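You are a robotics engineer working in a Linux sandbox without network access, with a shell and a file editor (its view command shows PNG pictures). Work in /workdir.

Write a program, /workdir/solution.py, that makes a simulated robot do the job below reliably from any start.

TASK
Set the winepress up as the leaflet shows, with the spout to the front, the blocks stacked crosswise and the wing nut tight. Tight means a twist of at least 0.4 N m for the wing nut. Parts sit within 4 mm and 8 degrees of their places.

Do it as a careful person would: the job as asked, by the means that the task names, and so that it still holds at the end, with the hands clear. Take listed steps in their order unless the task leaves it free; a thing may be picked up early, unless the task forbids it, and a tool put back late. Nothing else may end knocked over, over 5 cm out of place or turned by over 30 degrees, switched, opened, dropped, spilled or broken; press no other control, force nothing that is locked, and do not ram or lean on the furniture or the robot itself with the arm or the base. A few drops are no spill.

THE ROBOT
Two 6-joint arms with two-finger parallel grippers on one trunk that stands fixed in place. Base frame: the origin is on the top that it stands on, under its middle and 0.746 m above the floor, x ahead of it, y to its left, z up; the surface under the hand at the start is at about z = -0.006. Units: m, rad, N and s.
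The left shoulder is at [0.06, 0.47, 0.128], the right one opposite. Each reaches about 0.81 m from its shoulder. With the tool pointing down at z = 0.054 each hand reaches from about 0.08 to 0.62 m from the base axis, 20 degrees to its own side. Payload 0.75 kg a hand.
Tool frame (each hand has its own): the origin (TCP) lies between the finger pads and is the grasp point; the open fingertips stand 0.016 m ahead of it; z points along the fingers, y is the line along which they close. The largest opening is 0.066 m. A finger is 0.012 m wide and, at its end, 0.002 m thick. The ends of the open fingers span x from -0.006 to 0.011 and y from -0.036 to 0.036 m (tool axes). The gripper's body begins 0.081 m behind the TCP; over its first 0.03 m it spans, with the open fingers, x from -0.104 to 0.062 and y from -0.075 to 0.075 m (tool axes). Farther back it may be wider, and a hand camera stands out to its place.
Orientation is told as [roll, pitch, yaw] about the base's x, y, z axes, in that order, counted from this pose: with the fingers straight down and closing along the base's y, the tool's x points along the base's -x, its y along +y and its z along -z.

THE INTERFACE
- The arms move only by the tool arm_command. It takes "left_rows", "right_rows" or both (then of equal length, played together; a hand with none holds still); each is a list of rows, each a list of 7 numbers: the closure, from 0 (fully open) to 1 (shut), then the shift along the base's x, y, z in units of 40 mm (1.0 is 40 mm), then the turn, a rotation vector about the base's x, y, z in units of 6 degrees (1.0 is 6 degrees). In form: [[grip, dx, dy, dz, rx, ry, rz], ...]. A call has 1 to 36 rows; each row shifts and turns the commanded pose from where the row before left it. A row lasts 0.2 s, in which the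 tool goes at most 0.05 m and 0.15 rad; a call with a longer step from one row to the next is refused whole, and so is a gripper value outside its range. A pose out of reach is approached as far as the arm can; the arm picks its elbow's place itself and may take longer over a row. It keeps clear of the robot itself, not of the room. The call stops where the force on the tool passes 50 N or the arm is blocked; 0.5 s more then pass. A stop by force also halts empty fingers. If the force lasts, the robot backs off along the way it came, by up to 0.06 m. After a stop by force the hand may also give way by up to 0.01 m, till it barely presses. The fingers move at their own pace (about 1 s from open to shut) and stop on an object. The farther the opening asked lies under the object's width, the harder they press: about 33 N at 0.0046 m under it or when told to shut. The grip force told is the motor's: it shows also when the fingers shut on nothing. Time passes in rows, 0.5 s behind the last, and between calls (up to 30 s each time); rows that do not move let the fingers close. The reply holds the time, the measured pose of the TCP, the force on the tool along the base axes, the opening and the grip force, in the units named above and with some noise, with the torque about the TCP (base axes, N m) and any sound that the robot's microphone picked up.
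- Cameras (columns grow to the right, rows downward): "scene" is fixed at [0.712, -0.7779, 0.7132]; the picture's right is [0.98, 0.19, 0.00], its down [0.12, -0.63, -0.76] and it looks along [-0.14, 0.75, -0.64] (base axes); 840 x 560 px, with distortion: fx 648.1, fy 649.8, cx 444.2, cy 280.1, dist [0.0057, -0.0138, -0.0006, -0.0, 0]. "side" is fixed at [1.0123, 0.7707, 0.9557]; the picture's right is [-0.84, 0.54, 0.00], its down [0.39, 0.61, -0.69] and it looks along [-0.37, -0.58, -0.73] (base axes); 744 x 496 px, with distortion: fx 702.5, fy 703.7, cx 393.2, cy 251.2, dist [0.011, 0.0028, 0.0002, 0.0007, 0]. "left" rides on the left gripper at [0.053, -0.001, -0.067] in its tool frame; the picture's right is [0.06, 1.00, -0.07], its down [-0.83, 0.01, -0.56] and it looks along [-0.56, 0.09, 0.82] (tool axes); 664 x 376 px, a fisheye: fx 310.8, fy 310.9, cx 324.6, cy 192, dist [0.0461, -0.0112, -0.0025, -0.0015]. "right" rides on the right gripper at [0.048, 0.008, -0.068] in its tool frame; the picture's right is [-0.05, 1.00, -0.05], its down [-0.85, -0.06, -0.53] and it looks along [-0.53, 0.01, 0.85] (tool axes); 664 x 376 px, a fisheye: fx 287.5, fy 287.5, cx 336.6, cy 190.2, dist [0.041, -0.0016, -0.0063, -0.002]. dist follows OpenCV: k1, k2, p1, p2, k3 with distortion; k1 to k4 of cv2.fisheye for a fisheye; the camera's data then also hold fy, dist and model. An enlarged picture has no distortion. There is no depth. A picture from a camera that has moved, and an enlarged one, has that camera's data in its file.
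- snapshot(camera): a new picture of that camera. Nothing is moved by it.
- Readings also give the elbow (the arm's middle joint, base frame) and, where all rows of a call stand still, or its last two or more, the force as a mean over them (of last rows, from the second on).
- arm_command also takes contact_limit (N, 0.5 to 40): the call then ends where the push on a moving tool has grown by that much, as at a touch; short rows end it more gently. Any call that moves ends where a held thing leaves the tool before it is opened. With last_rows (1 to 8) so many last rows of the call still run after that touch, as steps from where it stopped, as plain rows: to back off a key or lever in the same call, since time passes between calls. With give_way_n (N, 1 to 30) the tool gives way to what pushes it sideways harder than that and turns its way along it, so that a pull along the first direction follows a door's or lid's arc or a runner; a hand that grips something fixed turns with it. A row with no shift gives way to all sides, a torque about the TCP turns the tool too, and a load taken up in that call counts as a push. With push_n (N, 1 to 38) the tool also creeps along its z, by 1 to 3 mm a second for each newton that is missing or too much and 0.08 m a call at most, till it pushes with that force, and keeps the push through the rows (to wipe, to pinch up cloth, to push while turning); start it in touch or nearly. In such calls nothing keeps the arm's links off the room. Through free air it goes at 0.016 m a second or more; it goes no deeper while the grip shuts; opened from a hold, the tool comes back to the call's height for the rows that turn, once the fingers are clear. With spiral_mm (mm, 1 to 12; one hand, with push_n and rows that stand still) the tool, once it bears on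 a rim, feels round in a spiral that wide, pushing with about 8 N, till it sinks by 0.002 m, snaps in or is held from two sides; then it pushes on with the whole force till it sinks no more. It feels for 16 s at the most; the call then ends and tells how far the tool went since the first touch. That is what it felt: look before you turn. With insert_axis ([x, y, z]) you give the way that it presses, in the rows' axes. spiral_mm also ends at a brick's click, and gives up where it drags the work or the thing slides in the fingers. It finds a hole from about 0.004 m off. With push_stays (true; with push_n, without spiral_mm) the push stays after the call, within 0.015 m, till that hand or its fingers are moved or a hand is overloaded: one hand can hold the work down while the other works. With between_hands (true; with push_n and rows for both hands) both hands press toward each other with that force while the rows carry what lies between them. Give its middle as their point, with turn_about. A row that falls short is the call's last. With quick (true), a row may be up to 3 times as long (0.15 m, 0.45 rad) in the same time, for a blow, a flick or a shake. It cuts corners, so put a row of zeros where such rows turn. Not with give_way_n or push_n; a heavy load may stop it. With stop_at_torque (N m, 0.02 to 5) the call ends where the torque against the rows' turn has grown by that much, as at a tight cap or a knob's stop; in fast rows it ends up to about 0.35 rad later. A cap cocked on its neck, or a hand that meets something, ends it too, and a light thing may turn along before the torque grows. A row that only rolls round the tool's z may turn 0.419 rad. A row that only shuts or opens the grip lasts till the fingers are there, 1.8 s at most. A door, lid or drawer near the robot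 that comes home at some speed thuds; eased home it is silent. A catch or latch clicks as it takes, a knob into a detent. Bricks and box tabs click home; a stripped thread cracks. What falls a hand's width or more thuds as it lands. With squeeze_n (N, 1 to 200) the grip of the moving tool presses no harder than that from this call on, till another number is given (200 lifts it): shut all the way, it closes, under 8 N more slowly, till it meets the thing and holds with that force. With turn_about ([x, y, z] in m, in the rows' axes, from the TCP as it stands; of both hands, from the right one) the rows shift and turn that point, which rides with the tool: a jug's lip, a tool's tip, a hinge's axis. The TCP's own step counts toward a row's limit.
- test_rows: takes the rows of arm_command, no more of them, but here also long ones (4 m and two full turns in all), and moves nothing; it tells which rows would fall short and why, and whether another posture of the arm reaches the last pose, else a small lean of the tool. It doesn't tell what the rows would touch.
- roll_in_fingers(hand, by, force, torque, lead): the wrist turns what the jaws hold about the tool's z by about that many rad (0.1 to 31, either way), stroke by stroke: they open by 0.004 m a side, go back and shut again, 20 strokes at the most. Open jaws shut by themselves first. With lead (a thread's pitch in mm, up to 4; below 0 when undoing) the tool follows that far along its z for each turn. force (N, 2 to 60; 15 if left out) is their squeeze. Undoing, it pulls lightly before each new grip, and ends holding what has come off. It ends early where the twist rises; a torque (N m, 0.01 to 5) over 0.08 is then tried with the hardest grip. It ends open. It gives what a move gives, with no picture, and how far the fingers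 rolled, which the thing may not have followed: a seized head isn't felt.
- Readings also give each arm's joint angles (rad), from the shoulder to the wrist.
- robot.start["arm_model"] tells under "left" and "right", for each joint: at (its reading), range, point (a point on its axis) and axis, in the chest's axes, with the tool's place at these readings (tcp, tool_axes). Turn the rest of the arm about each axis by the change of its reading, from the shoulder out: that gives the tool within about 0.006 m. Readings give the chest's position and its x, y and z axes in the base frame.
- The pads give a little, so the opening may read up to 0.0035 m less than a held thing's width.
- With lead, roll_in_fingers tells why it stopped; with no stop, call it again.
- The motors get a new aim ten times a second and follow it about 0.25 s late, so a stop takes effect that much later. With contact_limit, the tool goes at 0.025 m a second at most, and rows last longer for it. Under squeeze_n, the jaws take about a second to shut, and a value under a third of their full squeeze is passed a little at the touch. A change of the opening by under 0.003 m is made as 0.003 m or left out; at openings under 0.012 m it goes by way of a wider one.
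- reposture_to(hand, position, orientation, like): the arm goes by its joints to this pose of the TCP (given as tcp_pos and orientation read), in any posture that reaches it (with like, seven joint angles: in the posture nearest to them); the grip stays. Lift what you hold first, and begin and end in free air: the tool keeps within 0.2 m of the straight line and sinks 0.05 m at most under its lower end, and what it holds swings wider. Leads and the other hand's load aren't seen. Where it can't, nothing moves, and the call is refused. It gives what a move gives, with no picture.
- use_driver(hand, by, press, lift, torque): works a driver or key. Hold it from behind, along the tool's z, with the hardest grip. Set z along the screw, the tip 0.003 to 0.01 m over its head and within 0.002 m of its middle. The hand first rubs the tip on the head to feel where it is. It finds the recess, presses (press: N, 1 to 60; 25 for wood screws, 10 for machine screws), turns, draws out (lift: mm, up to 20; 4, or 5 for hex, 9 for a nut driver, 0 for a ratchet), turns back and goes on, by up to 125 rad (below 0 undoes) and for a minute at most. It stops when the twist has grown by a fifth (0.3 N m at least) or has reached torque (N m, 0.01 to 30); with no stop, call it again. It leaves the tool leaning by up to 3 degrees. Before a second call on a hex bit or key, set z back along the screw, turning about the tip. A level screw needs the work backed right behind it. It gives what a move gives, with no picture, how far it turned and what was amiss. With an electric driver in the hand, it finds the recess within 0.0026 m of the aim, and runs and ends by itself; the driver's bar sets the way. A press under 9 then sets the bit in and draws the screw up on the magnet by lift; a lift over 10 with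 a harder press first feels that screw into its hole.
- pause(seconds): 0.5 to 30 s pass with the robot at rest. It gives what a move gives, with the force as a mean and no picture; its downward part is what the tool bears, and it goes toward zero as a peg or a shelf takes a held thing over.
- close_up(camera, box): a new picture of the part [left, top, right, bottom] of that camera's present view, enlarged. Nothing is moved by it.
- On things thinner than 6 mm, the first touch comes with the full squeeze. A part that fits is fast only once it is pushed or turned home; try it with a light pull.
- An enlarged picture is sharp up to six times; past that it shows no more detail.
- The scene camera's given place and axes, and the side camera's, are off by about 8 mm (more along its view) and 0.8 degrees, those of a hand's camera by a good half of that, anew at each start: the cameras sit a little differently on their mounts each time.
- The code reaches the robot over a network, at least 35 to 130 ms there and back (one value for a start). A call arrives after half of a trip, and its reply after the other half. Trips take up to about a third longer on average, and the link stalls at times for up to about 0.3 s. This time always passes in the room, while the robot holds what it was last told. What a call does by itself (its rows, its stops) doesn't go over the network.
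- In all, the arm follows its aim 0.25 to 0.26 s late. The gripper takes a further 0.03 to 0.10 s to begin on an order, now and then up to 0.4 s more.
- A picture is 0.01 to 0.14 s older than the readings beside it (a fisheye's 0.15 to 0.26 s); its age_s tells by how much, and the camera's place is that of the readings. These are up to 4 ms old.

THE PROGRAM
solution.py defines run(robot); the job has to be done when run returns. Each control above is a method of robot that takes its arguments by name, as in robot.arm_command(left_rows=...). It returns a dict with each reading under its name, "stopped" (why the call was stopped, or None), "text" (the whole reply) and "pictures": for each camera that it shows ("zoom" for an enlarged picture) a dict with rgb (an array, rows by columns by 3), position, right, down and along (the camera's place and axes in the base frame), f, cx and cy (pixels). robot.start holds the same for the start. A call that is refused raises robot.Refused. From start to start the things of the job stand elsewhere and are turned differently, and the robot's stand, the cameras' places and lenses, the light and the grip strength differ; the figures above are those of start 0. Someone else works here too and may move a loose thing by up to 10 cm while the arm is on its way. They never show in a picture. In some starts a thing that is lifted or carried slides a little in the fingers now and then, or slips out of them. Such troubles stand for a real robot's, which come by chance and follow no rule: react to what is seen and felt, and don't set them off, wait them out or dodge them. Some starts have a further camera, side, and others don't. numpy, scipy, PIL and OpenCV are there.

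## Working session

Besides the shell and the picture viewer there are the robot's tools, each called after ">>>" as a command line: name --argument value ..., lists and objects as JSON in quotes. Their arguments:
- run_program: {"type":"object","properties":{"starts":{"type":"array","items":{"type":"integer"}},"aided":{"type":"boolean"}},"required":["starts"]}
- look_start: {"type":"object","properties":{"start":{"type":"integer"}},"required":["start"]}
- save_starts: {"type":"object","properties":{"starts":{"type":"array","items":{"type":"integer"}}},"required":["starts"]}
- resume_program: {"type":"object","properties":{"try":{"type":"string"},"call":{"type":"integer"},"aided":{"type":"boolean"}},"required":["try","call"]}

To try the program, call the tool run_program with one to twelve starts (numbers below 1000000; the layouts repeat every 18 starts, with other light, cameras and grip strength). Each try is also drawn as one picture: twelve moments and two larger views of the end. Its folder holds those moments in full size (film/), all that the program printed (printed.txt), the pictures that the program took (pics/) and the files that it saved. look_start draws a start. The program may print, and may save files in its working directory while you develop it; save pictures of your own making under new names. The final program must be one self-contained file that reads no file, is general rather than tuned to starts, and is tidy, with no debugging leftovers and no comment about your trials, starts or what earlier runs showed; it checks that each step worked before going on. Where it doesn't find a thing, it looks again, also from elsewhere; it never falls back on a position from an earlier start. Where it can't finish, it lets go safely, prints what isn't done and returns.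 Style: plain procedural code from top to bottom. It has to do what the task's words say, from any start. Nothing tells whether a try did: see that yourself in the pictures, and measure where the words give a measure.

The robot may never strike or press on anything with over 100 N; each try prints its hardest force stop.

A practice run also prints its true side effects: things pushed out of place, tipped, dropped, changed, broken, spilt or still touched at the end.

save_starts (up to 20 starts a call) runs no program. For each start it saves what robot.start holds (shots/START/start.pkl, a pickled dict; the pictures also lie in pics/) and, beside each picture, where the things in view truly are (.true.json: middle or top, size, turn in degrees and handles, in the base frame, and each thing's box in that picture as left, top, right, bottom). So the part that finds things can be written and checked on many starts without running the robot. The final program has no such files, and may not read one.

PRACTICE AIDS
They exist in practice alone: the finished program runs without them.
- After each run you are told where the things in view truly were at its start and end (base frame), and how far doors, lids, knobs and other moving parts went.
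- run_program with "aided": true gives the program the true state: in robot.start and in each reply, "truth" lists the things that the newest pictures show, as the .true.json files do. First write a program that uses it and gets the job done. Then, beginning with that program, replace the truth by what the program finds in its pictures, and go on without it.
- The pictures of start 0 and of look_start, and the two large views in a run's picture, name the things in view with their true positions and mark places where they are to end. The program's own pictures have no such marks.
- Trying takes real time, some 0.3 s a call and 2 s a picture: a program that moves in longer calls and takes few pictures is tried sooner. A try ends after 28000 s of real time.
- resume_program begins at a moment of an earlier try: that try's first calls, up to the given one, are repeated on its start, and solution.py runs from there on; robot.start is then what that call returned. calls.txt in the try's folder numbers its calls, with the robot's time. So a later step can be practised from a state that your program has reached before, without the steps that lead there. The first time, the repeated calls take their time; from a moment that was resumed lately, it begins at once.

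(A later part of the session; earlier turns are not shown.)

```bash
cd /workdir && grep -E 'VERT|shut|released' runs/028_start30/log.txt | python3 -c "
import sys,re
for l in sys.stdin:
    p=l.split(' ',2)[2].strip()
    p=re.sub(r\"'pa.*?bl\(\",\"bl(\",p); p=re.sub(r' nu\(.*','',p); print(p.replace(', 0.11]',']').replace('VERT ',''))"
```

```text
shut left 0.0169
shut left 0.0281
-3 0.24 0.22 0.0281 (-39.0, 0.202, -113.0, [0.46, 0.221], 0, bl(-2,-21 y0) bl(-1,21 y0) bl(-21,2 y-90) bl(20,2 y90) pl(1,1 y172)
-6 0.15 0.15 0.0278 (-40.0, 0.202, -113.0, [0.46, 0.221], 0, bl(-2,-21 y0) bl(-1,21 y0) bl(-21,2 y-90) bl(20,3 y90) pl(1,1 y172)
-9 0.14 0.13 0.0278 (-40.0, 0.202, -113.0, [0.46, 0.221], 0, bl(-2,-21 y0) bl(-1,21 y0) bl(-21,2 y-90) bl(20,3 y90) pl(1,1 y172)
-12 0.10 0.07 0.0276 (-40.0, 0.202, -113.0, [0.46, 0.221], 0, bl(-2,-21 y0) bl(-1,21 y0) bl(-21,2 y-90) bl(20,3 y90) pl(1,1 y172)
-15 -0.00 0.01 0.0273 (-40.0, 0.202, -113.0, [0.46, 0.221], 0, bl(-2,-21 y0) bl(-1,21 y0) bl(-21,2 y-90) bl(20,3 y90) pl(1,1 y172)
-18 -0.04 -0.07 0.0268 (-39.0, 0.202, -113.0, [0.46, 0.221], 0, bl(-2,-21 y0) bl(-1,21 y0) bl(-21,2 y-90) bl(20,3 y90) pl(1,1 y173)
-21 -0.13 -0.12 0.0263 (-38.0, 0.202, -113.0, [0.46, 0.221], 0, bl(-2,-21 y0) bl(-1,21 y0) bl(-21,2 y-90) bl(20,3 y90) pl(1,1 y173)
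-24 0.23 0.15 0.026 (-39.0, 0.202, -113.0, [0.46, 0.221], 0, bl(-2,-21 y0) bl(-1,21 y0) bl(-21,2 y-90) bl(20,3 y90) pl(1,1 y173)
-27 0.29 0.23 0.026 (-42.0, 0.202, -113.0, [0.46, 0.221], 0, bl(-2,-21 y0) bl(-1,21 y0) bl(-21,2 y-90) bl(20,3 y90) pl(1,1 y173)
-30 0.28 0.26 0.026 (-44.0, 0.202, -113.0, [0.46, 0.221, 0.109], 0, bl(-2,-21 y0) bl(-1,21 y0) bl(-21,2 y-90) bl(19,2 y90) pl(-0,1 y173)
-33 0.39 0.30 0.026 (-48.0, 0.202, -113.0, [0.46, 0.221], 0, bl(-2,-21 y0) bl(-1,21 y0) bl(-22,1 y-90) bl(19,1 y90) pl(-0,1 y173)
-36 0.35 0.29 0.026 (-50.0, 0.202, -113.0, [0.46, 0.221], 0, bl(-2,-21 y0) bl(-1,21 y0) bl(-22,1 y-90) bl(19,1 y90) pl(-0,1 y172)
-39 0.38 0.33 0.026 (-53.0, 0.202, -113.0, [0.46, 0.221], 0, bl(-2,-21 y0) bl(-1,20 y0) bl(-22,0 y-90) bl(19,1 y90) pl(-0,1 y172)
-42 0.50 0.34 0.026 (-56.0, 0.202, -113.0, [0.46, 0.221], 0, bl(-2,-21 y0) bl(-1,20 y0) bl(-22,0 y-90) bl(19,1 y90) pl(0,-0 y172)
-45 0.47 0.38 0.026 (-59.0, 0.202, -113.0, [0.46, 0.221], 0, bl(-2,-21 y0) bl(-1,20 y0) bl(-22,0 y-90) bl(19,1 y90) pl(-0,1 y172)
-48 0.53 0.42 0.026 (-62.0, 0.202, -113.0, [0.46, 0.221], 0, bl(-2,-21 y-1) bl(-1,20 y0) bl(-22,0 y-90) bl(19,1 y89) pl(-0,1 y172)
-51 0.51 0.46 0.026 (-65.0, 0.202, -113.0, [0.46, 0.221], 0, bl(-2,-21 y-1) bl(-1,20 y0) bl(-22,1 y-90) bl(19,1 y89) pl(-0,1 y172)
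-54 0.59 0.49 0.026 (292.0, 0.202, -113.0, [0.46, 0.221], 0, bl(-3,-22 y-1) bl(-1,20 y0) bl(-22,1 y-90) bl(19,1 y89) pl(-0,1 y172)
-57 0.62 0.53 0.026 (290.0, 0.202, -113.0, [0.46, 0.221], 0, bl(-3,-22 y-1) bl(-1,20 y0) bl(-22,1 y-91) bl(18,1 y89) pl(-0,1 y172)
-60 0.63 0.52 0.026 (287.0, 0.202, -113.0, [0.459, 0.221], 0, bl(-3,-21 y-1) bl(-1,21 y-1) bl(-22,1 y-91) bl(18,2 y89) pl(-1,0 y171)
-63 0.64 0.55 0.0263 (286.0, 0.202, -114.0, [0.459, 0.221, 0.109], 0, bl(-2,-21 y-0) bl(-1,21 y-0) bl(-22,2 y-90) bl(18,2 y90) pl(-1,0 y172)
-66 0.72 0.57 0.0265 (284.0, 0.202, -114.0, [0.459, 0.221], 0, bl(-2,-21 y-1) bl(-1,21 y-0) bl(-22,2 y-90) bl(18,2 y89) pl(-1,0 y172)
-69 0.64 0.54 0.0268 (283.0, 0.203, -114.0, [0.458, 0.222], 1, bl(-2,-22 y-1) bl(-1,20 y-0) bl(-22,1 y-91) bl(19,0 y89) pl(1,-0 y172)
-72 0.59 0.50 0.027 (282.0, 0.202, -114.0, [0.458, 0.221], 0, bl(-3,-20 y-1) bl(-1,21 y-0) bl(-22,2 y-91) bl(18,2 y89) pl(-1,1 y171)
-75 0.60 0.49 0.0273 (281.0, 0.202, -114.0, [0.458, 0.221], 0, bl(-3,-21 y-1) bl(-1,21 y-0) bl(-22,2 y-91) bl(18,1 y89) pl(-1,0 y171)
-78 0.55 0.47 0.0273 (280.0, 0.202, -115.0, [0.456, 0.221], 0, bl(-3,-21 y-2) bl(-0,21 y-1) bl(-22,2 y-92) bl(19,2 y88) pl(-1,1 y171)
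-81 0.70 0.59 0.0273 (278.0, 0.202, -116.0, [0.455, 0.221], 0, bl(-2,-21 y-2) bl(-0,21 y-1) bl(-22,2 y-92) bl(19,2 y88) pl(-1,1 y171)
-84 0.84 0.72 0.0273 (276.0, 0.202, -116.0, [0.455, 0.221], 0, bl(-2,-21 y-2) bl(-0,21 y-1) bl(-22,2 y-92) bl(19,2 y88) pl(-1,1 y170)
-87 0.91 0.75 0.0276 (273.0, 0.202, -116.0, [0.455, 0.221], 0, bl(-4,-20 y-3) bl(-1,21 y-1) bl(-23,3 y-93) bl(18,2 y87) pl(-1,1 y170)
-90 0.47 0.44 0.0273 (273.0, 0.202, -120.0, [0.458, 0.224], 0, bl(-3,-20 y-3) bl(-2,21 y-1) bl(-23,2 y-92) bl(18,1 y87) pl(-1,0 y170)
-93 0.62 0.54 0.0273 (271.0, 0.202, -121.0, [0.459, 0.225], 0, bl(-3,-21 y-3) bl(-1,21 y-2) bl(-22,3 y-93) bl(18,1 y87) pl(-1,1 y169)
-96 0.90 0.71 0.0273 (271.0, 0.202, -122.0, [0.459, 0.225], 0, bl(-3,-20 y-2) bl(-1,21 y-1) bl(-22,2 y-92) bl(19,2 y88) pl(-1,1 y170)
-93 0.11 0.14 0.0273 (271.0, 0.202, -122.0, [0.459, 0.225], 0, bl(-3,-20 y-2) bl(-1,21 y-1) bl(-22,2 y-92) bl(19,2 y88) pl(-1,1 y170)
-90 -0.07 -0.02 0.0265 (271.0, 0.202, -122.0, [0.459, 0.225], 0, bl(-3,-21 y-2) bl(-0,21 y-1) bl(-22,2 y-92) bl(19,2 y88) pl(-1,0 y170)
-87 -0.03 0.02 0.026 (271.0, 0.202, -122.0, [0.459, 0.225], 0, bl(-3,-21 y-2) bl(-0,21 y-1) bl(-22,2 y-92) bl(19,2 y88) pl(0,1 y170)
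-84 -0.19 -0.17 0.026 (271.0, 0.202, -122.0, [0.458, 0.225], 0, bl(-3,-20 y-2) bl(-1,21 y-1) bl(-22,3 y-92) bl(18,3 y88) pl(-0,2 y170)
-81 -0.36 -0.27 0.026 (271.0, 0.202, -122.0, [0.458, 0.225], 0, bl(-3,-20 y-2) bl(-1,21 y-1) bl(-22,2 y-92) bl(18,3 y88) pl(-0,2 y170)
-78 -0.46 -0.36 0.026 (273.0, 0.202, -122.0, [0.458, 0.225], 0, bl(-3,-20 y-2) bl(-1,21 y-1) bl(-22,2 y-92) bl(18,3 y88) pl(-0,2 y171)
-75 -0.52 -0.38 0.0263 (274.0, 0.202, -122.0, [0.458, 0.225], 0, bl(-3,-21 y-1) bl(-1,21 y0) bl(-22,2 y-91) bl(19,2 y88) pl(-0,2 y171)
-72 -0.51 -0.35 0.0265 (274.0, 0.202, -121.0, [0.458, 0.225], 0, bl(-3,-21 y-2) bl(-1,20 y-1) bl(-22,1 y-92) bl(18,1 y88) pl(-1,0 y171)
-69 -0.49 -0.37 0.0265 (276.0, 0.202, -121.0, [0.458, 0.225], 0, bl(-3,-22 y-1) bl(-1,20 y-1) bl(-22,1 y-91) bl(18,1 y88) pl(-1,0 y171)
-66 -0.47 -0.36 0.0268 (277.0, 0.202, -121.0, [0.457, 0.225], 0, bl(-3,-21 y-1) bl(-2,21 y0) bl(-23,2 y-91) bl(18,2 y89) pl(-1,1 y171)
-63 -0.37 -0.31 0.0268 (278.0, 0.202, -121.0, [0.457, 0.226], 0, bl(-2,-21 y0) bl(-1,20 y0) bl(-22,1 y-90) bl(18,1 y89) pl(0,1 y172)
-60 -0.44 -0.33 0.0268 (278.0, 0.202, -120.0, [0.456, 0.227], 0, bl(-2,-20 y-1) bl(-1,21 y0) bl(-22,2 y-91) bl(18,2 y89) pl(-1,2 y172)
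-57 -0.44 -0.34 0.027 (279.0, 0.202, -120.0, [0.456, 0.227], 0, bl(-2,-21 y0) bl(-1,21 y0) bl(-22,2 y-90) bl(18,2 y89) pl(-0,1 y172)
-54 -0.15 -0.12 0.019 (280.0, 0.204, -120.0, [0.453, 0.229, 0.112], 2, bl(-2,-22 y0) bl(-1,19 y0) bl(-21,-1 y-90) bl(19,0 y89) pl(-0,-1 y172)
-51 -0.17 -0.13 0.0187 (280.0, 0.204, -118.0, [0.451, 0.231, 0.112], 2, bl(-2,-22 y0) bl(-0,19 y0) bl(-21,-1 y-90) bl(19,-0 y89) pl(-0,-2 y172)
-54 0.43 0.42 0.0096 (276.0, 0.204, -118.0, [0.449, 0.231, 0.113], 3, 'ba(-1,1 y-176) pa(-2,3 y2) mo(-1,0 y-1) mo(-2,2 y-180) bl(-3,-22 y-1) bl(-2,20 y-1) bl(-23,-1 y-91) bl(18,-0 y88) pl(-2,-2 y171)
-57 0.76 0.67 0.0096 (275.0, 0.205, -119.0, [0.448, 0.231, 0.113], 3, bl(-3,-22 y-1) bl(-2,20 y-0) bl(-22,-1 y-91) bl(17,-1 y89) pl(-1,-3 y171)
-60 0.83 0.64 0.0096 (273.0, 0.205, -119.0, [0.448, 0.23, 0.113], 3, bl(-4,-23 y-2) bl(-1,19 y-1) bl(-22,-1 y-91) bl(18,-2 y88) pl(-2,-3 y171)
-63 0.82 0.68 0.0099 (273.0, 0.205, -120.0, [0.447, 0.23, 0.113], 3, bl(-3,-23 y-1) bl(-1,19 y0) bl(-22,-1 y-91) bl(18,-1 y88) pl(-1,-3 y171)
-66 0.79 0.68 0.0104 (271.0, 0.204, -120.0, [0.447, 0.229, 0.113], 3, 'ba(-2,1 y-176) pa(-1,2 y2) mo(-1,-0 y0) mo(-2,1 y180) bl(-3,-22 y-2) bl(-2,20 y-1) bl(-23,0 y-92) bl(18,-0 y88) pl(-1,-2 y170)
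-69 0.74 0.65 0.0107 (270.0, 0.205, -120.0, [0.446, 0.23, 0.113], 3, bl(-3,-21 y-2) bl(-1,19 y-1) bl(-22,-0 y-92) bl(18,-1 y87) pl(-1,-3 y170)
-72 0.82 0.68 0.0112 (269.0, 0.205, -120.0, [0.445, 0.23, 0.113], 3, bl(-3,-22 y-3) bl(-1,19 y-2) bl(-22,-0 y-93) bl(18,-1 y87) pl(-1,-3 y169)
-75 0.86 0.75 0.0114 (268.0, 0.204, -121.0, [0.446, 0.229, 0.113], 3, 'ba(-1,0 y-176) pa(-0,2 y2) mo(-0,-1 y0) mo(-1,1 y-180) bl(-3,-22 y-2) bl(-1,19 y-1) bl(-22,0 y-93) bl(19,-1 y87) pl(-1,-2 y170)
-78 0.52 0.51 0.0101 (268.0, 0.202, -130.0, [0.435, 0.225], 0, bl(-4,-20 y-3) bl(-1,21 y-2) bl(-23,3 y-93) bl(17,1 y87) pl(-1,1 y169)
-81 0.75 0.60 0.0107 (267.0, 0.202, -130.0, [0.436, 0.225], 0, bl(-3,-21 y-3) bl(-1,20 y-2) bl(-23,2 y-93) bl(18,0 y87) pl(-1,1 y169)
-84 0.77 0.68 0.0112 (266.0, 0.203, -130.0, [0.437, 0.226], 1, bl(-3,-21 y-3) bl(-1,20 y-2) bl(-22,2 y-93) bl(17,1 y86) pl(-1,1 y169)
-87 0.64 0.58 0.0114 (266.0, 0.204, -133.0, [0.435, 0.227, 0.111], 2, bl(-4,-20 y-3) bl(-1,21 y-2) bl(-24,3 y-93) bl(16,2 y87) pl(-3,2 y169)
-90 0.79 0.72 0.0117 (265.0, 0.204, -133.0, [0.435, 0.228, 0.111], 2, bl(-4,-20 y-3) bl(-1,21 y-2) bl(-24,4 y-93) bl(16,2 y86) pl(-3,2 y169)
-93 0.93 0.81 0.0122 (264.0, 0.204, -133.0, [0.435, 0.228, 0.111], 2, bl(-4,-20 y-3) bl(-1,21 y-2) bl(-24,4 y-94) bl(16,2 y86) pl(-3,3 y168)
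-96 1.07 0.92 0.0127 (263.0, 0.204, -133.0, [0.435, 0.228, 0.111], 2, bl(-5,-19 y-4) bl(-1,21 y-3) bl(-24,4 y-95) bl(16,2 y85) pl(-3,3 y168)
-99 1.12 1.00 0.0133 (262.0, 0.204, -134.0, [0.436, 0.228, 0.111], 2, bl(-4,-21 y-3) bl(-1,21 y-2) bl(-24,4 y-94) bl(16,2 y86) pl(-2,2 y168)
-102 0.45 0.43 0.0094 (262.0, 0.202, -152.0, [0.446, 0.24], 0, bl(-3,-20 y-4) bl(-1,21 y-2) bl(-22,4 y-94) bl(17,2 y86) pl(-1,2 y168)
-105 0.60 0.53 0.0096 (261.0, 0.202, -152.0, [0.447, 0.24], 0, bl(-3,-20 y-4) bl(0,21 y-2) bl(-21,4 y-95) bl(18,2 y85) pl(0,1 y168)
released (261.0, 0.202, -152.0, [0.447, 0.24], 0, bl(-3,-20 y-4) bl(0,21 y-2) bl(-21,4 y-95) bl(18,2 y85) pl(0,1 y168)
```

```bash
cd /workdir && export OMP_NUM_THREADS=1 OPENBLAS_NUM_THREADS=1; ls runs | grep 024; for r in runs/024_start*; do grep -q 'STEP tighten' $r/log.txt && python3 dev/tight.py $(basename $r); done
```

```text
024_start20
024_start23
024_start27
024_start28
024_start30
024_start31
024_start33
024_start34
== 024_start20

left 0/0/0:.3,-.07 4/0/0:.3,.08 5/0/0:.4,.01 6/0/0:.3,.05 6/0/0:.2,.03 7/0/0:.5,-.05 11/1/0:.5,.02 16/1/1:.5,-.03 21/1/1:.4,-.02 26/1/1:.8,.06 30/2/2:.9,.17 30/7/9:.1,.06
== 024_start23

left 0/0/0:-.1,-.08 5/0/0:.3,.05 5/0/0:.4,.12 6/0/0:.2,.08 6/0/0:-.4,-.05 8/0/0:.2,-.14 13/0/0:.3,-.12 18/0/0:.5,-.01 22/0/0:.5,-.03 28/0/0:.8,.01 29/3/4:.6,-.07 31/6/7:.7,.05
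== 024_start27

left 0/0/0:-.1,-.01 3/0/1:.1,.13 3/0/0:-.1,.09 4/0/0:-.0,.04 4/0/0:-.2,-.05 4/0/0:-.1,-.05 4/0/0:-.2,-.13 4/0/0:-.5,-.13 7/0/0:.4,-.03 12/0/0:.5,.06 15/1/1:.9,.07 
right 17/1/1:-.1,-.07 22/1/1:-.1,.01 27/1/1:.1,.00 32/1/1:.1,-.05 37/1/1:.2,-.03 42/1/1:.1,-.04 47/1/1:.1,.03 52/1/1:.0,-.14 57/1/1:-.1,-.03 62/1/1:-.0,-.23 65/1/2t1:1.3,.31 65/7/9:.6,.08
== 024_start28

left 0/0/0:.2,.00 5/0/0:.3,.03 10/0/0:.7,.23 15/0/0:.9,.12 19/0/0:1.0,.15 22/1/0:.9,.33 25/1/0:.9,.37 25/1/0:.6,.29 
right 25/1/0:.2,-.01 25/1/0:-.1,-.05 25/1/0:-.6,-.05 27/1/0:.2,.04 32/1/0:.6,.04 31/6/8:.4,-.10
== 024_start30

right 0/0/0:-.1,-.09 5/0/0:-.0,.01 10/0/0:.1,-.10 14/0/0:.6,.19 19/0/0:.4,.21 24/0/0:.7,.08 24/0/0:.6,.19 25/0/0:.4,.21 25/0/0:.3,.12 25/0/0:.0,.04 
left 26/0/0:.2,-.13 31/1/2:.5,.00 35/2/3:.4,-.07 39/2/3:.7,.07 44/2/4:.8,-.00 48/4/2:.1,-.15
== 024_start31

left 0/0/0:.2,-.08 5/0/0:.1,.01 10/0/0:.0,-.00 14/0/0:.5,.17 14/0/0:.5,.16 14/0/0:.6,.11 15/0/0:.6,.16 15/0/0:.5,.05 15/0/0:.2,-.02 15/0/0:.3,.00 16/0/0:.7,-.01 17/3/4:.8,.00 
left 22/3/4:.2,-.07 29/3/4:.7,.10 30/3/4:.9,.14 30/3/4:.8,.20 30/3/4:1.1,.23 30/3/4:.8,.11 30/3/4:.6,.16 30/3/4:.6,.06 30/3/4:.3,-.05 
right 31/3/5:.8,-.14 32/7/3:.5,-.04 33/11/3:.4,.00
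== 024_start33

left 0/0/0:.2,-.03 5/0/0:.3,-.04 10/0/0:.3,.13 15/0/0:.4,.06 19/0/0:.5,.25 24/0/0:.7,.25 29/0/0:.8,.34 31/0/0:.8,.35 31/0/0:.8,.24 31/0/0:.6,.18 31/0/0:.6,.20 34/0/2:1.3,.40 37/1/2:1.6,.69 
left 39/3/4:.7,.18 39/6/6:.8,.38 39/8/7:1.1,.30
```

```bash
cd /workdir && export OMP_NUM_THREADS=1 OPENBLAS_NUM_THREADS=1 && grep -n '"stand"' tmp/src_bak2/f_plan.py -A1 | head; cat > tmp/t16.py <<'EOF'
exec(open('/workdir/dev/off.py').read())
for n in range(18):
    st,T,s=start_of(n); state['belief']['size']=np.array([s,1,1,1,1,1.])
    for k,v in T.items(): state['belief'][k]=v[0]
    b=[t for f in glob.glob(f'/workdir/shots/{n}/pics/*.true.json') for t in json.load(open(f))['things']]
    sz=[t['size'] for t in b if 'work board' in t['name']][0]; state['belief']['size'][1:3]=np.array([max(sz[:2]),min(sz[:2])])/BOARD_SIZE
    spots=np.array([(x,y,0) for x in np.arange(.3,.65,.005) for y in np.arange(-.45,.45,.005)]); P=frame(spots)@about(Z,heading(place('stand')))
    ok=over_board(apply(P,swept((0.095*s,0),np.array([90,210,330])*DEG)),.015).all(1); o=[]
    for h in HANDS:
        r=norm((spots-SHOULDER[h])[:,:2])+~ok; o.append(f'{r.min():.3f} {spots[r.argmin()][:2]}')
    print(n,*o,'z',place('stand')[2,3].round(3),sz,{t['name']:t['centre'] for t in b if t['name'] not in TRUE and 'winepress' not in t['name']})
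EOF
python3 tmp/t16.py
```

```text
3:WIDTHS = {"pan": [0.003], "basket": [0.004], "moon": [0.014], "block": [0.02], "plate": [0.0282], "nut": [0.03, 0.0093], "stand": [0.0116]}
4-SEAT = {"pan": 0.034, "basket": 0.038, "moon": 0.095, "lower": 0.125, "upper": 0.145, "plate": 0.165, "nut": 0.1975}
--
20:    if what in ("plate", "stand"):
21-        return [(0, 0, 18 if what == "plate" else 50, a, 0) for a in around]
--
128:    groups = [[place(name)] * len(leans), [place("stand") @ goal for goal in goals]]
129-    groups += [level_poses(name, [MEETING_POINT]), free_poses(name, tree)] if regrips else []
0 0.426 [0.46 0.31] 0.391 [ 0.43 -0.34] z 0.004 [0.831, 0.304, 0.011] {'yellow t-shirt': [0.456, 0.736, 0.026]}
1 0.416 [0.45 0.33] 0.461 [ 0.48 -0.28] z 0.01 [0.792, 0.296, 0.011] {}
2 0.388 [0.44 0.37] 0.449 [ 0.46 -0.26] z 0.005 [0.821, 0.317, 0.012] {}
3 0.423 [0.42 0.24] 0.347 [ 0.4  -0.38] z 0.003 [0.797, 0.313, 0.012] {}
4 0.429 [0.46 0.32] 0.452 [ 0.47 -0.28] z 0.005 [0.789, 0.305, 0.012] {}
5 0.394 [0.42 0.3 ] 0.452 [ 0.48 -0.29] z 0.008 [0.794, 0.297, 0.012] {}
6 0.406 [0.45 0.34] 0.441 [ 0.45 -0.25] z 0.008 [0.787, 0.315, 0.011] {}
7 0.436 [0.46 0.29] 0.391 [ 0.43 -0.33] z 0.007 [0.8, 0.311, 0.011] {}
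8 0.385 [0.41 0.3 ] 0.435 [ 0.47 -0.32] z 0.005 [0.822, 0.313, 0.012] {}
9 0.423 [0.42 0.24] 0.421 [ 0.47 -0.35] z 0.008 [0.791, 0.318, 0.012] {}
10 0.390 [0.45 0.41] 0.501 [ 0.49 -0.2 ] z 0.009 [0.808, 0.318, 0.011] {}
11 0.398 [0.44 0.35] 0.417 [ 0.42 -0.26] z 0.003 [0.812, 0.316, 0.012] {'yellow t-shirt': [0.39, 0.766, 0.022]}
12 0.425 [0.45 0.29] 0.449 [ 0.49 -0.32] z 0.008 [0.807, 0.298, 0.012] {}
13 0.462 [0.5  0.33] 0.429 [ 0.45 -0.28] z 0.012 [0.796, 0.319, 0.012] {}
14 0.380 [0.42 0.34] 0.434 [ 0.45 -0.27] z 0.004 [0.796, 0.312, 0.011] {}
15 0.391 [0.43 0.35] 0.503 [ 0.51 -0.24] z 0.01 [0.796, 0.307, 0.011] {}
16 0.466 [0.45 0.22] 0.383 [ 0.44 -0.42] z 0.009 [0.828, 0.313, 0.012] {}
17 0.383 [0.41 0.32] 0.432 [ 0.47 -0.32] z 0.008 [0.834, 0.298, 0.012] {}
```

```bash
cd /workdir && export OMP_NUM_THREADS=1 OPENBLAS_NUM_THREADS=1 && cp -r src tmp/src_bak3 && cat dev/ed.py && cat > src/h_nut.py <<'EOF'
# ---------------------------------------------------------------- sliding the stand

def slide_costs(shifts):
    """For each shift of the stand a cost that grows with its length, near other things and near the board's edge."""
    outline, tree = np.vstack([skin("stand")[:300], swept((0.085, 0.05), np.arange(0, 6.3, 0.15))]), obstacles(*stack())
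    free = np.min([tree.query(apply(frame(shifts * part) @ place("stand"), outline), distance_upper_bound=0.05)[0].min(1) for part in (0.5, 1)], 0)
    feet = apply(frame(shifts) @ place("stand"), swept((0.095 * scale(), 0), LEGS * DEG))
    return 0.3 * norm(shifts) + 0.015 * (norm(shifts) > 0.001) + 3 * np.maximum(0.03 - free, 0) + ~over_board(feet, 0.014).all(1)


def shifts_within(length):
    steps = np.arange(-45, 46) * 0.01
    return np.array([(x, y, 0) for x in steps[30:-30] for y in steps if np.hypot(x, y) < length])


def reach_to(hand, shifts):
    return norm((place("stand")[:3, 3] + shifts - SHOULDER[hand])[..., :2])


def sliding_grip(shift):
    """The cost, the hand and the grip of the easiest way to slide the stand by this much."""
    level, costs = grips("stand")
    poses, tree, found = frame(np.linspace(0, 1, 4)[:, None] * shift) @ place("stand"), obstacles("stand"), [(np.inf, None, None)]
    for hand in HANDS:
        tools = poses[:, None] @ level
        total = costs + strain(joints_for(hand, np.concatenate([tools, backed_off(tools)]))).max(0)
        usable = np.flatnonzero(np.isfinite(total))
        if len(usable):
            total[usable] += grip_crowding("stand", place("stand"), hand, tools[0, usable], 0, tree)
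            found.append((total.min(), hand, level[total.argmin()]))
    return min(found, key=lambda way: way[0])


def slide_stand(shift):
    """Slides the stand over the board with all that is on it, and looks at it every few centimetres."""
    if norm(shift) < 0.001:
        return
    _, hand, grip = sliding_grip(shift)
    if hand is None:
        raise Trouble("the stand is out of reach")
    way = frame(np.linspace(0, 1, int(norm(shift) / 0.06) + 2)[:, None] * shift) @ place("stand")
    stand_by(other(hand), [raised(pose @ grip, height) for pose in way for height in (0, 0.1)])
    grasp("stand", hand, grip)
    start = tool(hand) @ inverse(place("stand") @ grip)
    for pose in way[1:]:
        before = tool(hand)
        glide(hand, frame(difference(pose, way[0])[:3]) @ start @ way[0] @ grip, 0.005)
        motion = nudged(before, difference(tool(hand), before) * FLAT) @ inverse(before)
        state["belief"].update({name: motion @ place(name) for name in stack()})
        loosen(stack(), 0.003 * SLID)
        loosen(known(("board", "stand", *PARTS)), [0.002, 0.002, 0, 0, 0, 0.002])
        if not sees("stand", hand, "scene"):
            raise Trouble("the stand did not come along")
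    release(hand, "stand")
    loosen(stack(), 0.002 * SLID)
    sees("stand", hand, other(hand), "scene")


def shut_in(name, shift):
    """Whether a block would be much harder to take once the stand is shifted and bears the pan and the basket."""
    poses, present = aside(name, place("stand")[:3, 3] + shift), saved()
    now = best_plan(name, inverse(place("stand")) @ poses)[0]
    state["belief"]["stand"] = frame(shift) @ place("stand")
    for part in known(("pan", "basket")):
        state["belief"][part] = on_stand(places(part)[0][0])
    later = best_plan(name, inverse(place("stand")) @ poses)[0]
    state.update(present)
    return later > now + 2


def slide_between_arms():
    """Slides the stand to where both arms reach over it, the one with the basket best. A block that it would shut in is moved first."""
    shifts = shifts_within(0.125)
    near, far = [reach_to(hand, shifts) for hand in sorted(HANDS, key=lambda hand: norm(SHOULDER[hand] - middle_of("basket")))]
    shift = shifts[(2 * np.maximum(near - 0.58, 0) + np.maximum(far - 0.625, 0) + slide_costs(shifts)).argmin()]
    for name in sorted(known(BLOCKS), key=lambda name: (not carrier(name), from_spindle(name)))[:1]:
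        if carrier(name) or shut_in(name, shift):
            move_aside(name, place("stand")[:3, 3] + shift)
    slide_stand(shift)


def slide_under_wrist():
    """Slides the press so near to a shoulder that the hand can stand upright over the nut."""
    shifts = shifts_within(0.45)
    costs = [4 * np.maximum(reach_to(hand, shifts) - 0.435, 0) + slide_costs(shifts) for hand in HANDS]
    if min(reach_to(hand, 0) for hand in HANDS) > UPRIGHT_REACH:
        best = min(costs, key=lambda cost: cost.min() + 0.01 * sliding_grip(shifts[cost.argmin()])[0])
        slide_stand(shifts[best.argmin()])
    if min(reach_to(hand, 0) for hand in HANDS) > UPRIGHT_REACH:
        raise Trouble("the press is not near enough to a shoulder")


# ---------------------------------------------------------------- the nut

FINGERTIP = np.array([0.003, 0, 0.011])
UPRIGHT_REACH = 0.46
PITCH = 0.0017 / (2 * np.pi)
TIGHT = 0.4


def cranking(stance, angles, height=0.0):
    """Tool poses that put the shut fingertips on the circle of the nut's wings, at these azimuths.

    A stance is the azimuth that the fingers point to, their tilt, and how much more they tilt on the far side.
    """
    azimuth, tilt, more = stance
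    tips = place("nut")[:3, 3] + swept((0.035 * scale(), 0.026 * scale() + height), angles)
    return frame(tips) @ pointing(azimuth, tilt + more * np.cos(angles - azimuth)) @ frame(-FINGERTIP)


def points_nut():
    """Pushes the lying nut round until a wing points at the nearer shoulder. Tells whether there was a need and a way."""
    hand = min(HANDS, key=lambda hand: norm(place("nut")[:3, 3] - SHOULDER[hand]))
    far, tree, ways = bearing(hand, place("nut")[:3, 3]), obstacles("nut"), []
    off = wrapped(heading(place("nut")) - far, np.pi)
    for turning in (off, off - np.sign(off) * np.pi):
        angles = far + np.pi + np.sign(turning) * np.linspace(abs(turning) + 42 * DEG, 17 * DEG, int(abs(turning) / (8 * DEG)) + 5)
        for tilt, more in np.array([(25, 0), (33, 0), (41, 0), (48, 0), (46, 6), (50, 6), (53, 6), (56, 7), (59, 7)]) * DEG:
            joints = joints_for(hand, cranking((far, tilt, more), angles))
            if np.isfinite(strain(joints, 0.5)).all():
                cost = (strain(joints, 0.5) + 3 * crowding(hand, joints, 0, tree)).max() + (tilt + more) / (40 * DEG)
                ways += [(cost + abs(turning), (far, tilt, more), angles)] if cost < 6 else []
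    if abs(off) < 25 * DEG or not ways:
        return False
    _, stance, angles = min(ways, key=lambda way: way[0])
    stand_by(other(hand), cranking(stance, angles))
    open_to(hand, FULL_OPENING)
    travel(hand, backed_off(cranking(stance, angles)[0]))
    find_again("nut", hand)
    open_to(hand, 0)
    glide(hand, cranking(stance, angles, 0.028)[0])
    settle(hand, cranking(stance, angles)[0], 0.004, 0.003)
    drive(hand, joints_for(hand, cranking(stance, np.r_[angles[1:], angles[-2:-6:-1]])))
    glide(hand, backed_off(tool(hand)))
    state["belief"]["nut"] = best_turned("nut", place("nut"), views_of("nut", hand, "scene"))
    loosen(["nut"], [0.005, 0.005, 0, 0, 0, 0.2])
    find_again("nut", hand)
    return True


def over_nut(hand, roll, height):
    """The upright tool on the spindle's axis, with the wrist rolled clockwise by so much and the pads so high on the nut."""
    centre = place("nut")[:3, 3]
    return frame(centre + height * scale() * Z) @ pointing(bearing(hand, centre) - roll, 0) @ frame(-PAD)


def nut_roll(hand, least):
    """The first roll from this one on at which the fingers lie midway between the nut's wings."""
    return least + (bearing(hand, place("nut")[:3, 3]) - heading(place("nut")) - least) % np.pi


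def wrist_torque(hand):
    """The clockwise torque that the upright hand gives, beyond its wrist's friction."""
    return (motor_torques(hand) - torque_bounds(hand, read_joints(hand))[1])[5]


def turn_nut(hand, angle):
    """Takes it that the nut has turned clockwise by about so much, and checks that in pictures."""
    state["belief"]["nut"] = nudged(place("nut"), -angle * np.array([0, 0, PITCH, 0, 0, 1]))
    loosen(["nut"], [0.0002, 0.0002, 0.0002, 0.004, 0.004, 0.15])
    loosen(stack(), 0.001 * SLID)
    if follow(["stand"], views_of("stand", hand, other(hand), "scene", radius=0.2)).get("nut", 0) < GOOD_MATCH:
        raise Trouble("the nut has not turned with the fingers")


def spin(hand, sense=1):
    roll = nut_roll(hand, -190 * DEG) + 30 * DEG if sense > 0 else nut_roll(hand, 10 * DEG) - 30 * DEG
    touch = roll + sense * 39 * DEG
    drive(hand, route(hand, [read_joints(hand), joints_for(hand, eased(hand, over_nut(hand, roll, 0.05)))], 0.03))
    settle(hand, over_nut(hand, roll, 0.027), 0.002, 0.002)
    while sense * roll < 150 * DEG and wrist_torque(hand) < 0.17:
        roll += sense * 12 * DEG
        drive(hand, [joints_for(hand, over_nut(hand, roll, 0.027))])
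    seated = wrist_torque(hand) >= 0.17
    glide(hand, over_nut(hand, roll - sense * 20 * DEG, 0.027))
    glide(hand, eased(hand, over_nut(hand, roll - sense * 20 * DEG, 0.05)))
    turn_nut(hand, roll - touch)
    return seated
EOF
python3 - <<'EOF'
exec(open('/workdir/dev/ed.py').read())
sub('''    if what == "plate":
        return [(0, 0, 18, a, 0) for a in around]
    if what == "stand":
        return [(*swept((86, 10), np.array([a * DEG]))[0], a + 180, 0) for a in (90, 210, 330)]
''','''    if what == "stand" and state["seats"]:
        return [(*foot, a + 180, 0) for foot, a in zip(swept((86, 10), LEGS * DEG), LEGS)]
    if what in ("plate", "stand"):
        return [(0, 0, 18 if what == "plate" else 50, a, 0) for a in around]
''')
sub('"stand": [0.017]}','"stand": [0.0116, 0.017]}')
sub('LEG = [','LEGS = np.array([90, 210, 330])\nLEG = [')
sub('fin(LEG, 17, 90), fin(LEG, 17, 210), fin(LEG, 17, 330))','*[fin(LEG, 17, degrees) for degrees in LEGS])')
sub('''        if arms_apart(other(hand), busy, joints_for(hand, pose)) > 0.07:''','''        if np.isfinite(strain(joints_for(hand, pose), 0)) and arms_apart(other(hand), busy, joints_for(hand, pose)) > 0.07:''')
sub('attempt(draw_stand_near)','attempt(slide_between_arms)')
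EOF
cat >> src/h_nut.py <<'EOF'


def screw_down():
    pass


def tighten():
    pass
EOF
sed -i "s/'draw_stand_near'/'slide_between_arms'/; /^wrap('follow_nut'/d; /^wrap('twist_on'/d; s/for _n in ('screw_down','tighten')/for _n in ('slide_under_wrist','screw_down','tighten')/" dev/hooks.py
cat > dev/e9.py <<'EOF'
def rel():
    picture('scene',middle_of('nut'),.15); T={t['name']:t for t in TRUTH[0]}; s,n=T['winepress stand'],T.get('wing nut',dict(yaw=0,centre=[0,0,0])); return (n['yaw']-s['yaw'])%360,n['centre'],s['yaw'],s['centre'][:2],s['tilt'],'bl('+stack_truth().split('bl(',1)[1]
def _run(robot):
    begin(robot); state['tried']=[]
    log('STEP drag',rel()); slide_under_wrist(); log('dragged',rel())
    h=min(HANDS,key=lambda h:reach_to(h,0)); p=eased(h,over_nut(h,0,.06)); stand_by(other(h),[p]); open_to(h,FULL_OPENING); travel(h,p); find_again('nut',h)
    for _ in range(2): spin(h,-1); log('VERT undone',rel())
    wrap('drive',lambda r,h,p:len(p)==1 and log('  tq %.2f'%wrist_torque(h),mm(difference(tool(h)@frame(PAD),place('nut')))[:3]))
    for _ in range(6):
        s=spin(h); log('VERT spun',s,rel())
        if s: break
    roll=nut_roll(h,-160*DEG)+40*DEG
    drive(h,route(h,[read_joints(h),joints_for(h,eased(h,over_nut(h,roll,.05)))],.03)); settle(h,over_nut(h,roll,.027)); find_again('nut',h); roll+=20*DEG; settle(h,over_nut(h,roll,.027)); y0=rel()[2]; picture(h)
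    for _ in range(25):
        roll+=5*DEG; drive(h,[joints_for(h,over_nut(h,roll,.027))]); t=wrist_torque(h); r=rel(); log('VERT %.0f %.2f'%(roll/DEG,t),r)
        if t>1 or abs(r[2]-y0)>8: break
    glide(h,over_nut(h,roll-20*DEG,.027)); glide(h,eased(h,over_nut(h,roll-20*DEG,.05))); log('VERT end',rel())
EOF
python3 dev/resume.py 024_start30 step_tighten dev/e9.py; cat > tmp/t16.py <<'EOF'
exec(open('/workdir/dev/off.py').read())
for r in (30,20,23,27,28,31,33):
    restore(f'024_start{r}','step_tighten'); t=time.time()
    shifts=shifts_within(.45)
    for h in HANDS:
        c=4*np.maximum(reach_to(h,shifts)-.435,0)+slide_costs(shifts); s=shifts[c.argmin()]; g=sliding_grip(s)
        print(r,h,c.min().round(3),s,reach_to(h,s).round(3),round(g[0],1),g[1],g[1] and (apply(g[2],PAD)*1e3).round(),g[1] and round(np.arccos(-g[2][2,2])/DEG),round(time.time()-t,1))
EOF
python3 tmp/t16.py
```

```text
import re,glob
def _find(pred):
    hits=[p for p in sorted(glob.glob('/workdir/src/*.py')) if pred(open(p).read())]
    assert len(hits)==1,hits
    return hits[0],open(hits[0]).read()
def sub(a,b):
    try: p,s=_find(lambda s:a in s)
    except AssertionError as e: raise SystemExit(f'NOT UNIQUE {e}: {a}')
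    assert s.count(a)==1,a
    open(p,'w').write(s.replace(a,b))
def redef(name,new):
    pat=re.compile(r'^def %s\(.*?\n\n\n|^def %s\(.*\Z'%(name,name),re.S|re.M)
    p,s=_find(lambda s:pat.search(s)); open(p,'w').write(pat.sub(lambda m:new.strip('\n')+'\n\n\n' if new else '',s,1))
resume at call 787
30 left 0.108 [-0.03  0.31  0.  ] 0.434 6.8 left [-71. -41.  10.] 52 0.3
30 right 0.196 [ 0.01 -0.29  0.  ] 0.459 23.7 right [ 71. -41.  10.] 27 0.6
20 left 0.076 [-0.03  0.2   0.  ] 0.429 6.0 left [ 71. -41.  10.] 52 0.7
20 right 0.151 [-0.01 -0.33  0.  ] 0.444 39.2 right [ 0. 82. 10.] 27 1.5
23 left 0.088 [-0.03  0.24  0.  ] 0.434 8.2 left [ 0. 84. 10.] 37 0.4
23 right 0.182 [ 0.02 -0.3   0.  ] 0.454 24.6 right [ 0. 84. 10.] 37 0.7
27 left 0.094 [-0.03  0.26  0.  ] 0.434 4.9 left [ 72. -42.  10.] 52 0.5
27 right 0.099 [ 0.02 -0.28  0.  ] 0.433 25.7 right [ 0. 84. 10.] 27 0.9
28 left 0.079 [-0.03  0.21  0.  ] 0.434 4.5 left [ 74. -42.  10.] 52 0.2
28 right 0.394 [ 0.01 -0.28  0.  ] 0.509 14.5 right [ 0. 85. 10.] 37 0.5
31 left 0.18 [0.02 0.28 0.  ] 0.455 8.3 left [ 0. 83. 10.] 52 0.8
31 right 0.111 [-0.03 -0.32  0.  ] 0.434 8.7 right [-72. -42.  10.] 37 1.6
33 left 0.076 [-0.03  0.2   0.  ] 0.434 5.1 left [ 73. -42.  10.] 52 0.3
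33 right 0.387 [ 0.03 -0.29  0.  ] 0.506 19.8 right [ 0. 84. 10.] 37 0.7
```

```bash
cd /workdir && export OMP_NUM_THREADS=1 OPENBLAS_NUM_THREADS=1 && python3 - <<'EOF'
exec(open('/workdir/dev/ed.py').read())
sub("swept((86, 10), LEGS * DEG)","swept((85, 12), LEGS * DEG)")
EOF
cat > tmp/t16.py <<'EOF'
exec(open('/workdir/dev/off.py').read())
for n in range(18):
    st,T,s=start_of(n); state['belief']['size']=np.array([s,1,1,1,1,1.])
    for k,v in T.items(): state['belief'][k]=v[0]
    b=[t for f in glob.glob(f'/workdir/shots/{n}/pics/*.true.json') for t in json.load(open(f))['things']]
    sz=[t['size'] for t in b if 'work board' in t['name']][0]; state['belief']['size'][1:3]=np.array([max(sz[:2]),min(sz[:2])])/BOARD_SIZE
    shifts = shifts_within(0.125)
    near, far = [reach_to(hand, shifts) for hand in sorted(HANDS, key=lambda hand: norm(SHOULDER[hand] - middle_of("basket")))]
    shift = shifts[(2 * np.maximum(near - 0.58, 0) + np.maximum(far - 0.625, 0) + slide_costs(shifts)).argmin()]
    state['belief']['stand']=frame(shift)@place('stand'); names=iter(PARTS)
    for step in SEAT:
        for slot in places(step): k=next(names); state['belief'][k]=on_stand(slot[0]); state['seats'][k]=(step,slot[0])
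    shifts=shifts_within(.45); o=[]
    for h in HANDS:
        c=4*np.maximum(reach_to(h,shifts)-.435,0)+slide_costs(shifts); s=shifts[c.argmin()]; g=sliding_grip(s)
        o+=['|',c.min().round(3),s[:2],reach_to(h,s).round(3),round(g[0],1),g[1],g[1] and round(np.arccos(-g[2][2,2])/DEG)]
    print(n,round(heading(place('stand'))/DEG),place('stand')[:2,3],*o)
EOF
python3 tmp/t16.py
```

```text
0 5 [0.45 0.01] | 0.102 [0.01 0.29] 0.433 1.0 left 52 | 0.098 [-0.01 -0.27] 0.435 20.4 right 27
1 95 [0.47 0.02] | 0.099 [-0.01  0.28] 0.433 2.6 left 37 | 0.215 [ 0.01 -0.28] 0.464 27.1 right 37
2 110 [0.45 0.05] | 0.08 [-0.01  0.21] 0.436 1.4 left 52 | 0.17 [ 0.01 -0.31] 0.451 29.7 right 27
3 -3 [0.42 0.01] | 0.081 [0.   0.22] 0.43 0.1 left 37 | 0.081 [-0.01 -0.22] 0.43 2.1 left 52
4 88 [0.46 0.05] | 0.09 [0.   0.25] 0.435 0.7 left 37 | 0.184 [ 0.01 -0.33] 0.453 96.3 right 45
5 92 [0.46 0.01] | 0.085 [-0.03  0.23] 0.433 1.5 left 37 | 0.173 [ 0.02 -0.3 ] 0.452 13.4 right 37
6 104 [0.44 0.03] | 0.087 [0.   0.23] 0.436 0.4 left 37 | 0.112 [ 0.   -0.28] 0.438 20.5 right 37
7 172 [0.44 0.03] | 0.109 [0.01 0.24] 0.44 21.4 left 27 | 0.099 [-0.01 -0.28] 0.435 1.0 right 52
8 98 [0.43 0.04] | 0.072 [-0.01  0.19] 0.434 0.9 left 52 | 0.129 [ 0.04 -0.36] 0.436 30.3 right 27
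9 105 [ 0.44 -0.02] | 0.09 [-0.02  0.25] 0.434 0.2 left 37 | 0.099 [ 0.02 -0.28] 0.432 26.5 right 27
10 98 [0.47 0.06] | 0.081 [-0.02  0.22] 0.435 0.4 left 45 | 0.367 [ 0.01 -0.26] 0.503 4.6 right 37
11 75 [0.44 0.03] | 0.087 [0.01 0.24] 0.433 23.2 left 27 | 0.096 [-0.01 -0.27] 0.433 0.4 right 37
12 -107 [ 0.47 -0.02] | 0.102 [-0.02  0.29] 0.434 0.1 left 37 | 0.158 [ 0.02 -0.32] 0.447 20.5 right 27
13 -18 [0.48 0.06] | 0.198 [0.02 0.26] 0.461 0.7 left 37 | 0.117 [-0.03 -0.34] 0.433 1.5 right 37
14 -22 [0.43 0.03] | 0.078 [-0.01  0.21] 0.433 1.4 left 52 | 0.104 [ 0.01 -0.29] 0.436 6.7 right 37
15 94 [0.47 0.07] | 0.078 [-0.02  0.21] 0.431 0.5 left 37 | 0.404 [ 0.05 -0.31] 0.509 27.2 right 37
16 80 [ 0.45 -0.05] | 0.24 [0.01 0.26] 0.472 8.5 left 37 | 0.084 [ 0.   -0.23] 0.432 0.7 right 52
17 -98 [0.44 0.03] | 0.074 [-0.02  0.19] 0.435 0.5 left 52 | 0.124 [ 0.03 -0.35] 0.436 17.7 right 27
```

```bash
cd /workdir && export OMP_NUM_THREADS=1 OPENBLAS_NUM_THREADS=1 && python3 - <<'EOF'
exec(open('/workdir/dev/ed.py').read())
redef('sliding_grip','''
def sliding(shift, angle=0.0):
    """The easiest way to slide and turn the stand by so much: its cost, the hand, the grip and the stand's poses on the way."""
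    way = nudged(place("stand"), np.linspace(0, 1, int(norm(shift) / 0.06) + 2)[:, None] * np.r_[shift, 0, 0, angle])
    (level, costs), tree, found = grips("stand"), obstacles("stand"), [(np.inf, None, None, way)]
    for hand in HANDS:
        tools = way[:, None] @ level
        total = costs + strain(joints_for(hand, np.concatenate([tools, backed_off(tools)]))).max(0) + 12 * abs(angle)
        usable = np.flatnonzero(np.isfinite(total))
        if len(usable):
            total[usable] += grip_crowding("stand", way[0], hand, tools[0, usable], 0, tree)
            found.append((total.min(), hand, level[total.argmin()], way))
    return min(found, key=lambda choice: choice[0])
''')
redef('slide_stand','''
def slide_stand(cost, hand, grip, way):
    """Slides the stand over the board with all that is on it, and looks at it every few centimetres."""
    if cost > 12:
        raise Trouble("there is no free grip on the stand")
    stand_by(other(hand), [raised(pose @ grip, height) for pose in way for height in (0, 0.1)])
    grasp("stand", hand, grip)
    for pose in way[1:] @ inverse(way[0]) @ tool(hand):
        before = tool(hand)
        glide(hand, pose, 0.005)
        motion = nudged(before, difference(tool(hand), before) * FLAT) @ inverse(before)
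        state["belief"].update({name: motion @ place(name) for name in stack()})
        loosen(stack(), 0.003 * SLID)
        loosen(known(("board", "stand", *PARTS)), 0.002 * FLAT)
        if not sees("stand", hand, "scene"):
            raise Trouble("the stand did not come along")
    release(hand, "stand")
    loosen(stack(), 0.002 * SLID)
    sees("stand", hand, other(hand), "scene")
''')
sub('''    slide_stand(shift)
''','''    if norm(shift) > 0.001:
        slide_stand(*sliding(shift))
''')
redef('slide_under_wrist','''
def slide_under_wrist():
    """Slides the press so near to a shoulder that the hand can stand upright over the nut. Gives that hand."""
    shifts = shifts_within(0.45)
    for _ in range(3):
        choices = []
        for hand in HANDS:
            if reach_to(hand, 0) < 0.46:
                return hand
            costs = 4 * np.maximum(reach_to(hand, shifts) - 0.435, 0) + slide_costs(shifts)
            choices += [(costs.min(), sliding(shifts[costs.argmin()], degrees * DEG)) for degrees in (0, -15, 15)]
        slide_stand(*min(choices, key=lambda choice: choice[0] + 0.02 * choice[1][0])[1])
    raise Trouble("the press does not get near enough to a shoulder")
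''')
sub('UPRIGHT_REACH = 0.46\n','')
EOF
grep -n "^# ------" src/h_nut.py; python3 dev/resume.py 024_start30 step_tighten dev/e9.py
```

```text
1:# ---------------------------------------------------------------- sliding the stand
92:# ---------------------------------------------------------------- the nut
resume at call 787
```

>>> resume_program --try "024_start30" --call 787 --aided true

```text
start 30: the program ran to its end; ended at 1686 s after 201 calls; force stops 0; side effects: none; picture: runs/029_start30/film.png
truly, at the start (base frame, m): winepress stand middle [0.554, -0.023, 0.11], turned -107.0 degrees; juice pan middle [0.403, -0.363, 0.02], turned 12.0 degrees; pulp basket middle [0.451, 0.172, 0.043], turned -88.0 degrees; half moon board middle [0.631, -0.229, 0.021], turned 155.0 degrees; half moon board middle [0.58, -0.422, 0.017], turned -29.0 degrees; press block middle [0.615, 0.153, 0.017], turned 11.0 degrees; press block middle [0.565, 0.229, 0.017], turned 5.0 degrees; press block middle [0.576, 0.267, 0.017], turned 4.0 degrees; press block middle [0.571, 0.322, 0.017], turned 147.0 degrees; pressure plate middle [0.445, 0.368, 0.018], turned 158.0 degrees; wing nut middle [0.641, -0.127, 0.023], turned 120.0 degrees; yellow t-shirt middle [0.382, 0.719, 0.027], its own corners (two of the hem, then the upper outer ends) [[0.46, 0.73, -0.003], [0.389, 0.716, -0.003], [0.325, 0.813, -0.004], [0.442, 0.646, -0.004]], the middle of its top edge [0.297, 0.735, 0.0], 21% lying open; winepress leaflet middle [0.2, -0.045, 0.128], turned 89.0 degrees; winepress work board middle [0.526, -0.003, 0.001], turned 94.0 degrees
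truly, at the end (base frame, m): winepress stand middle [0.463, 0.258, 0.11], turned -111.0 degrees; juice pan middle [0.434, 0.27, 0.053], turned -109.0 degrees; pulp basket middle [0.445, 0.266, 0.079], turned 73.0 degrees; half moon board middle [0.437, 0.243, 0.112], turned -111.0 degrees; half moon board middle [0.452, 0.289, 0.112], turned 71.0 degrees; press block middle [0.425, 0.275, 0.136], turned -110.0 degrees; press block middle [0.463, 0.26, 0.136], turned -108.0 degrees; press block middle [0.44, 0.248, 0.155], turned -19.0 degrees; press block middle [0.452, 0.286, 0.154], turned 163.0 degrees; pressure plate middle [0.446, 0.266, 0.175], turned 65.0 degrees; wing nut middle [0.446, 0.264, 0.202], turned 152.0 degrees; winepress leaflet middle [0.2, -0.045, 0.128], turned 89.0 degrees; winepress work board middle [0.526, -0.002, 0.001], turned 94.0 degrees
```

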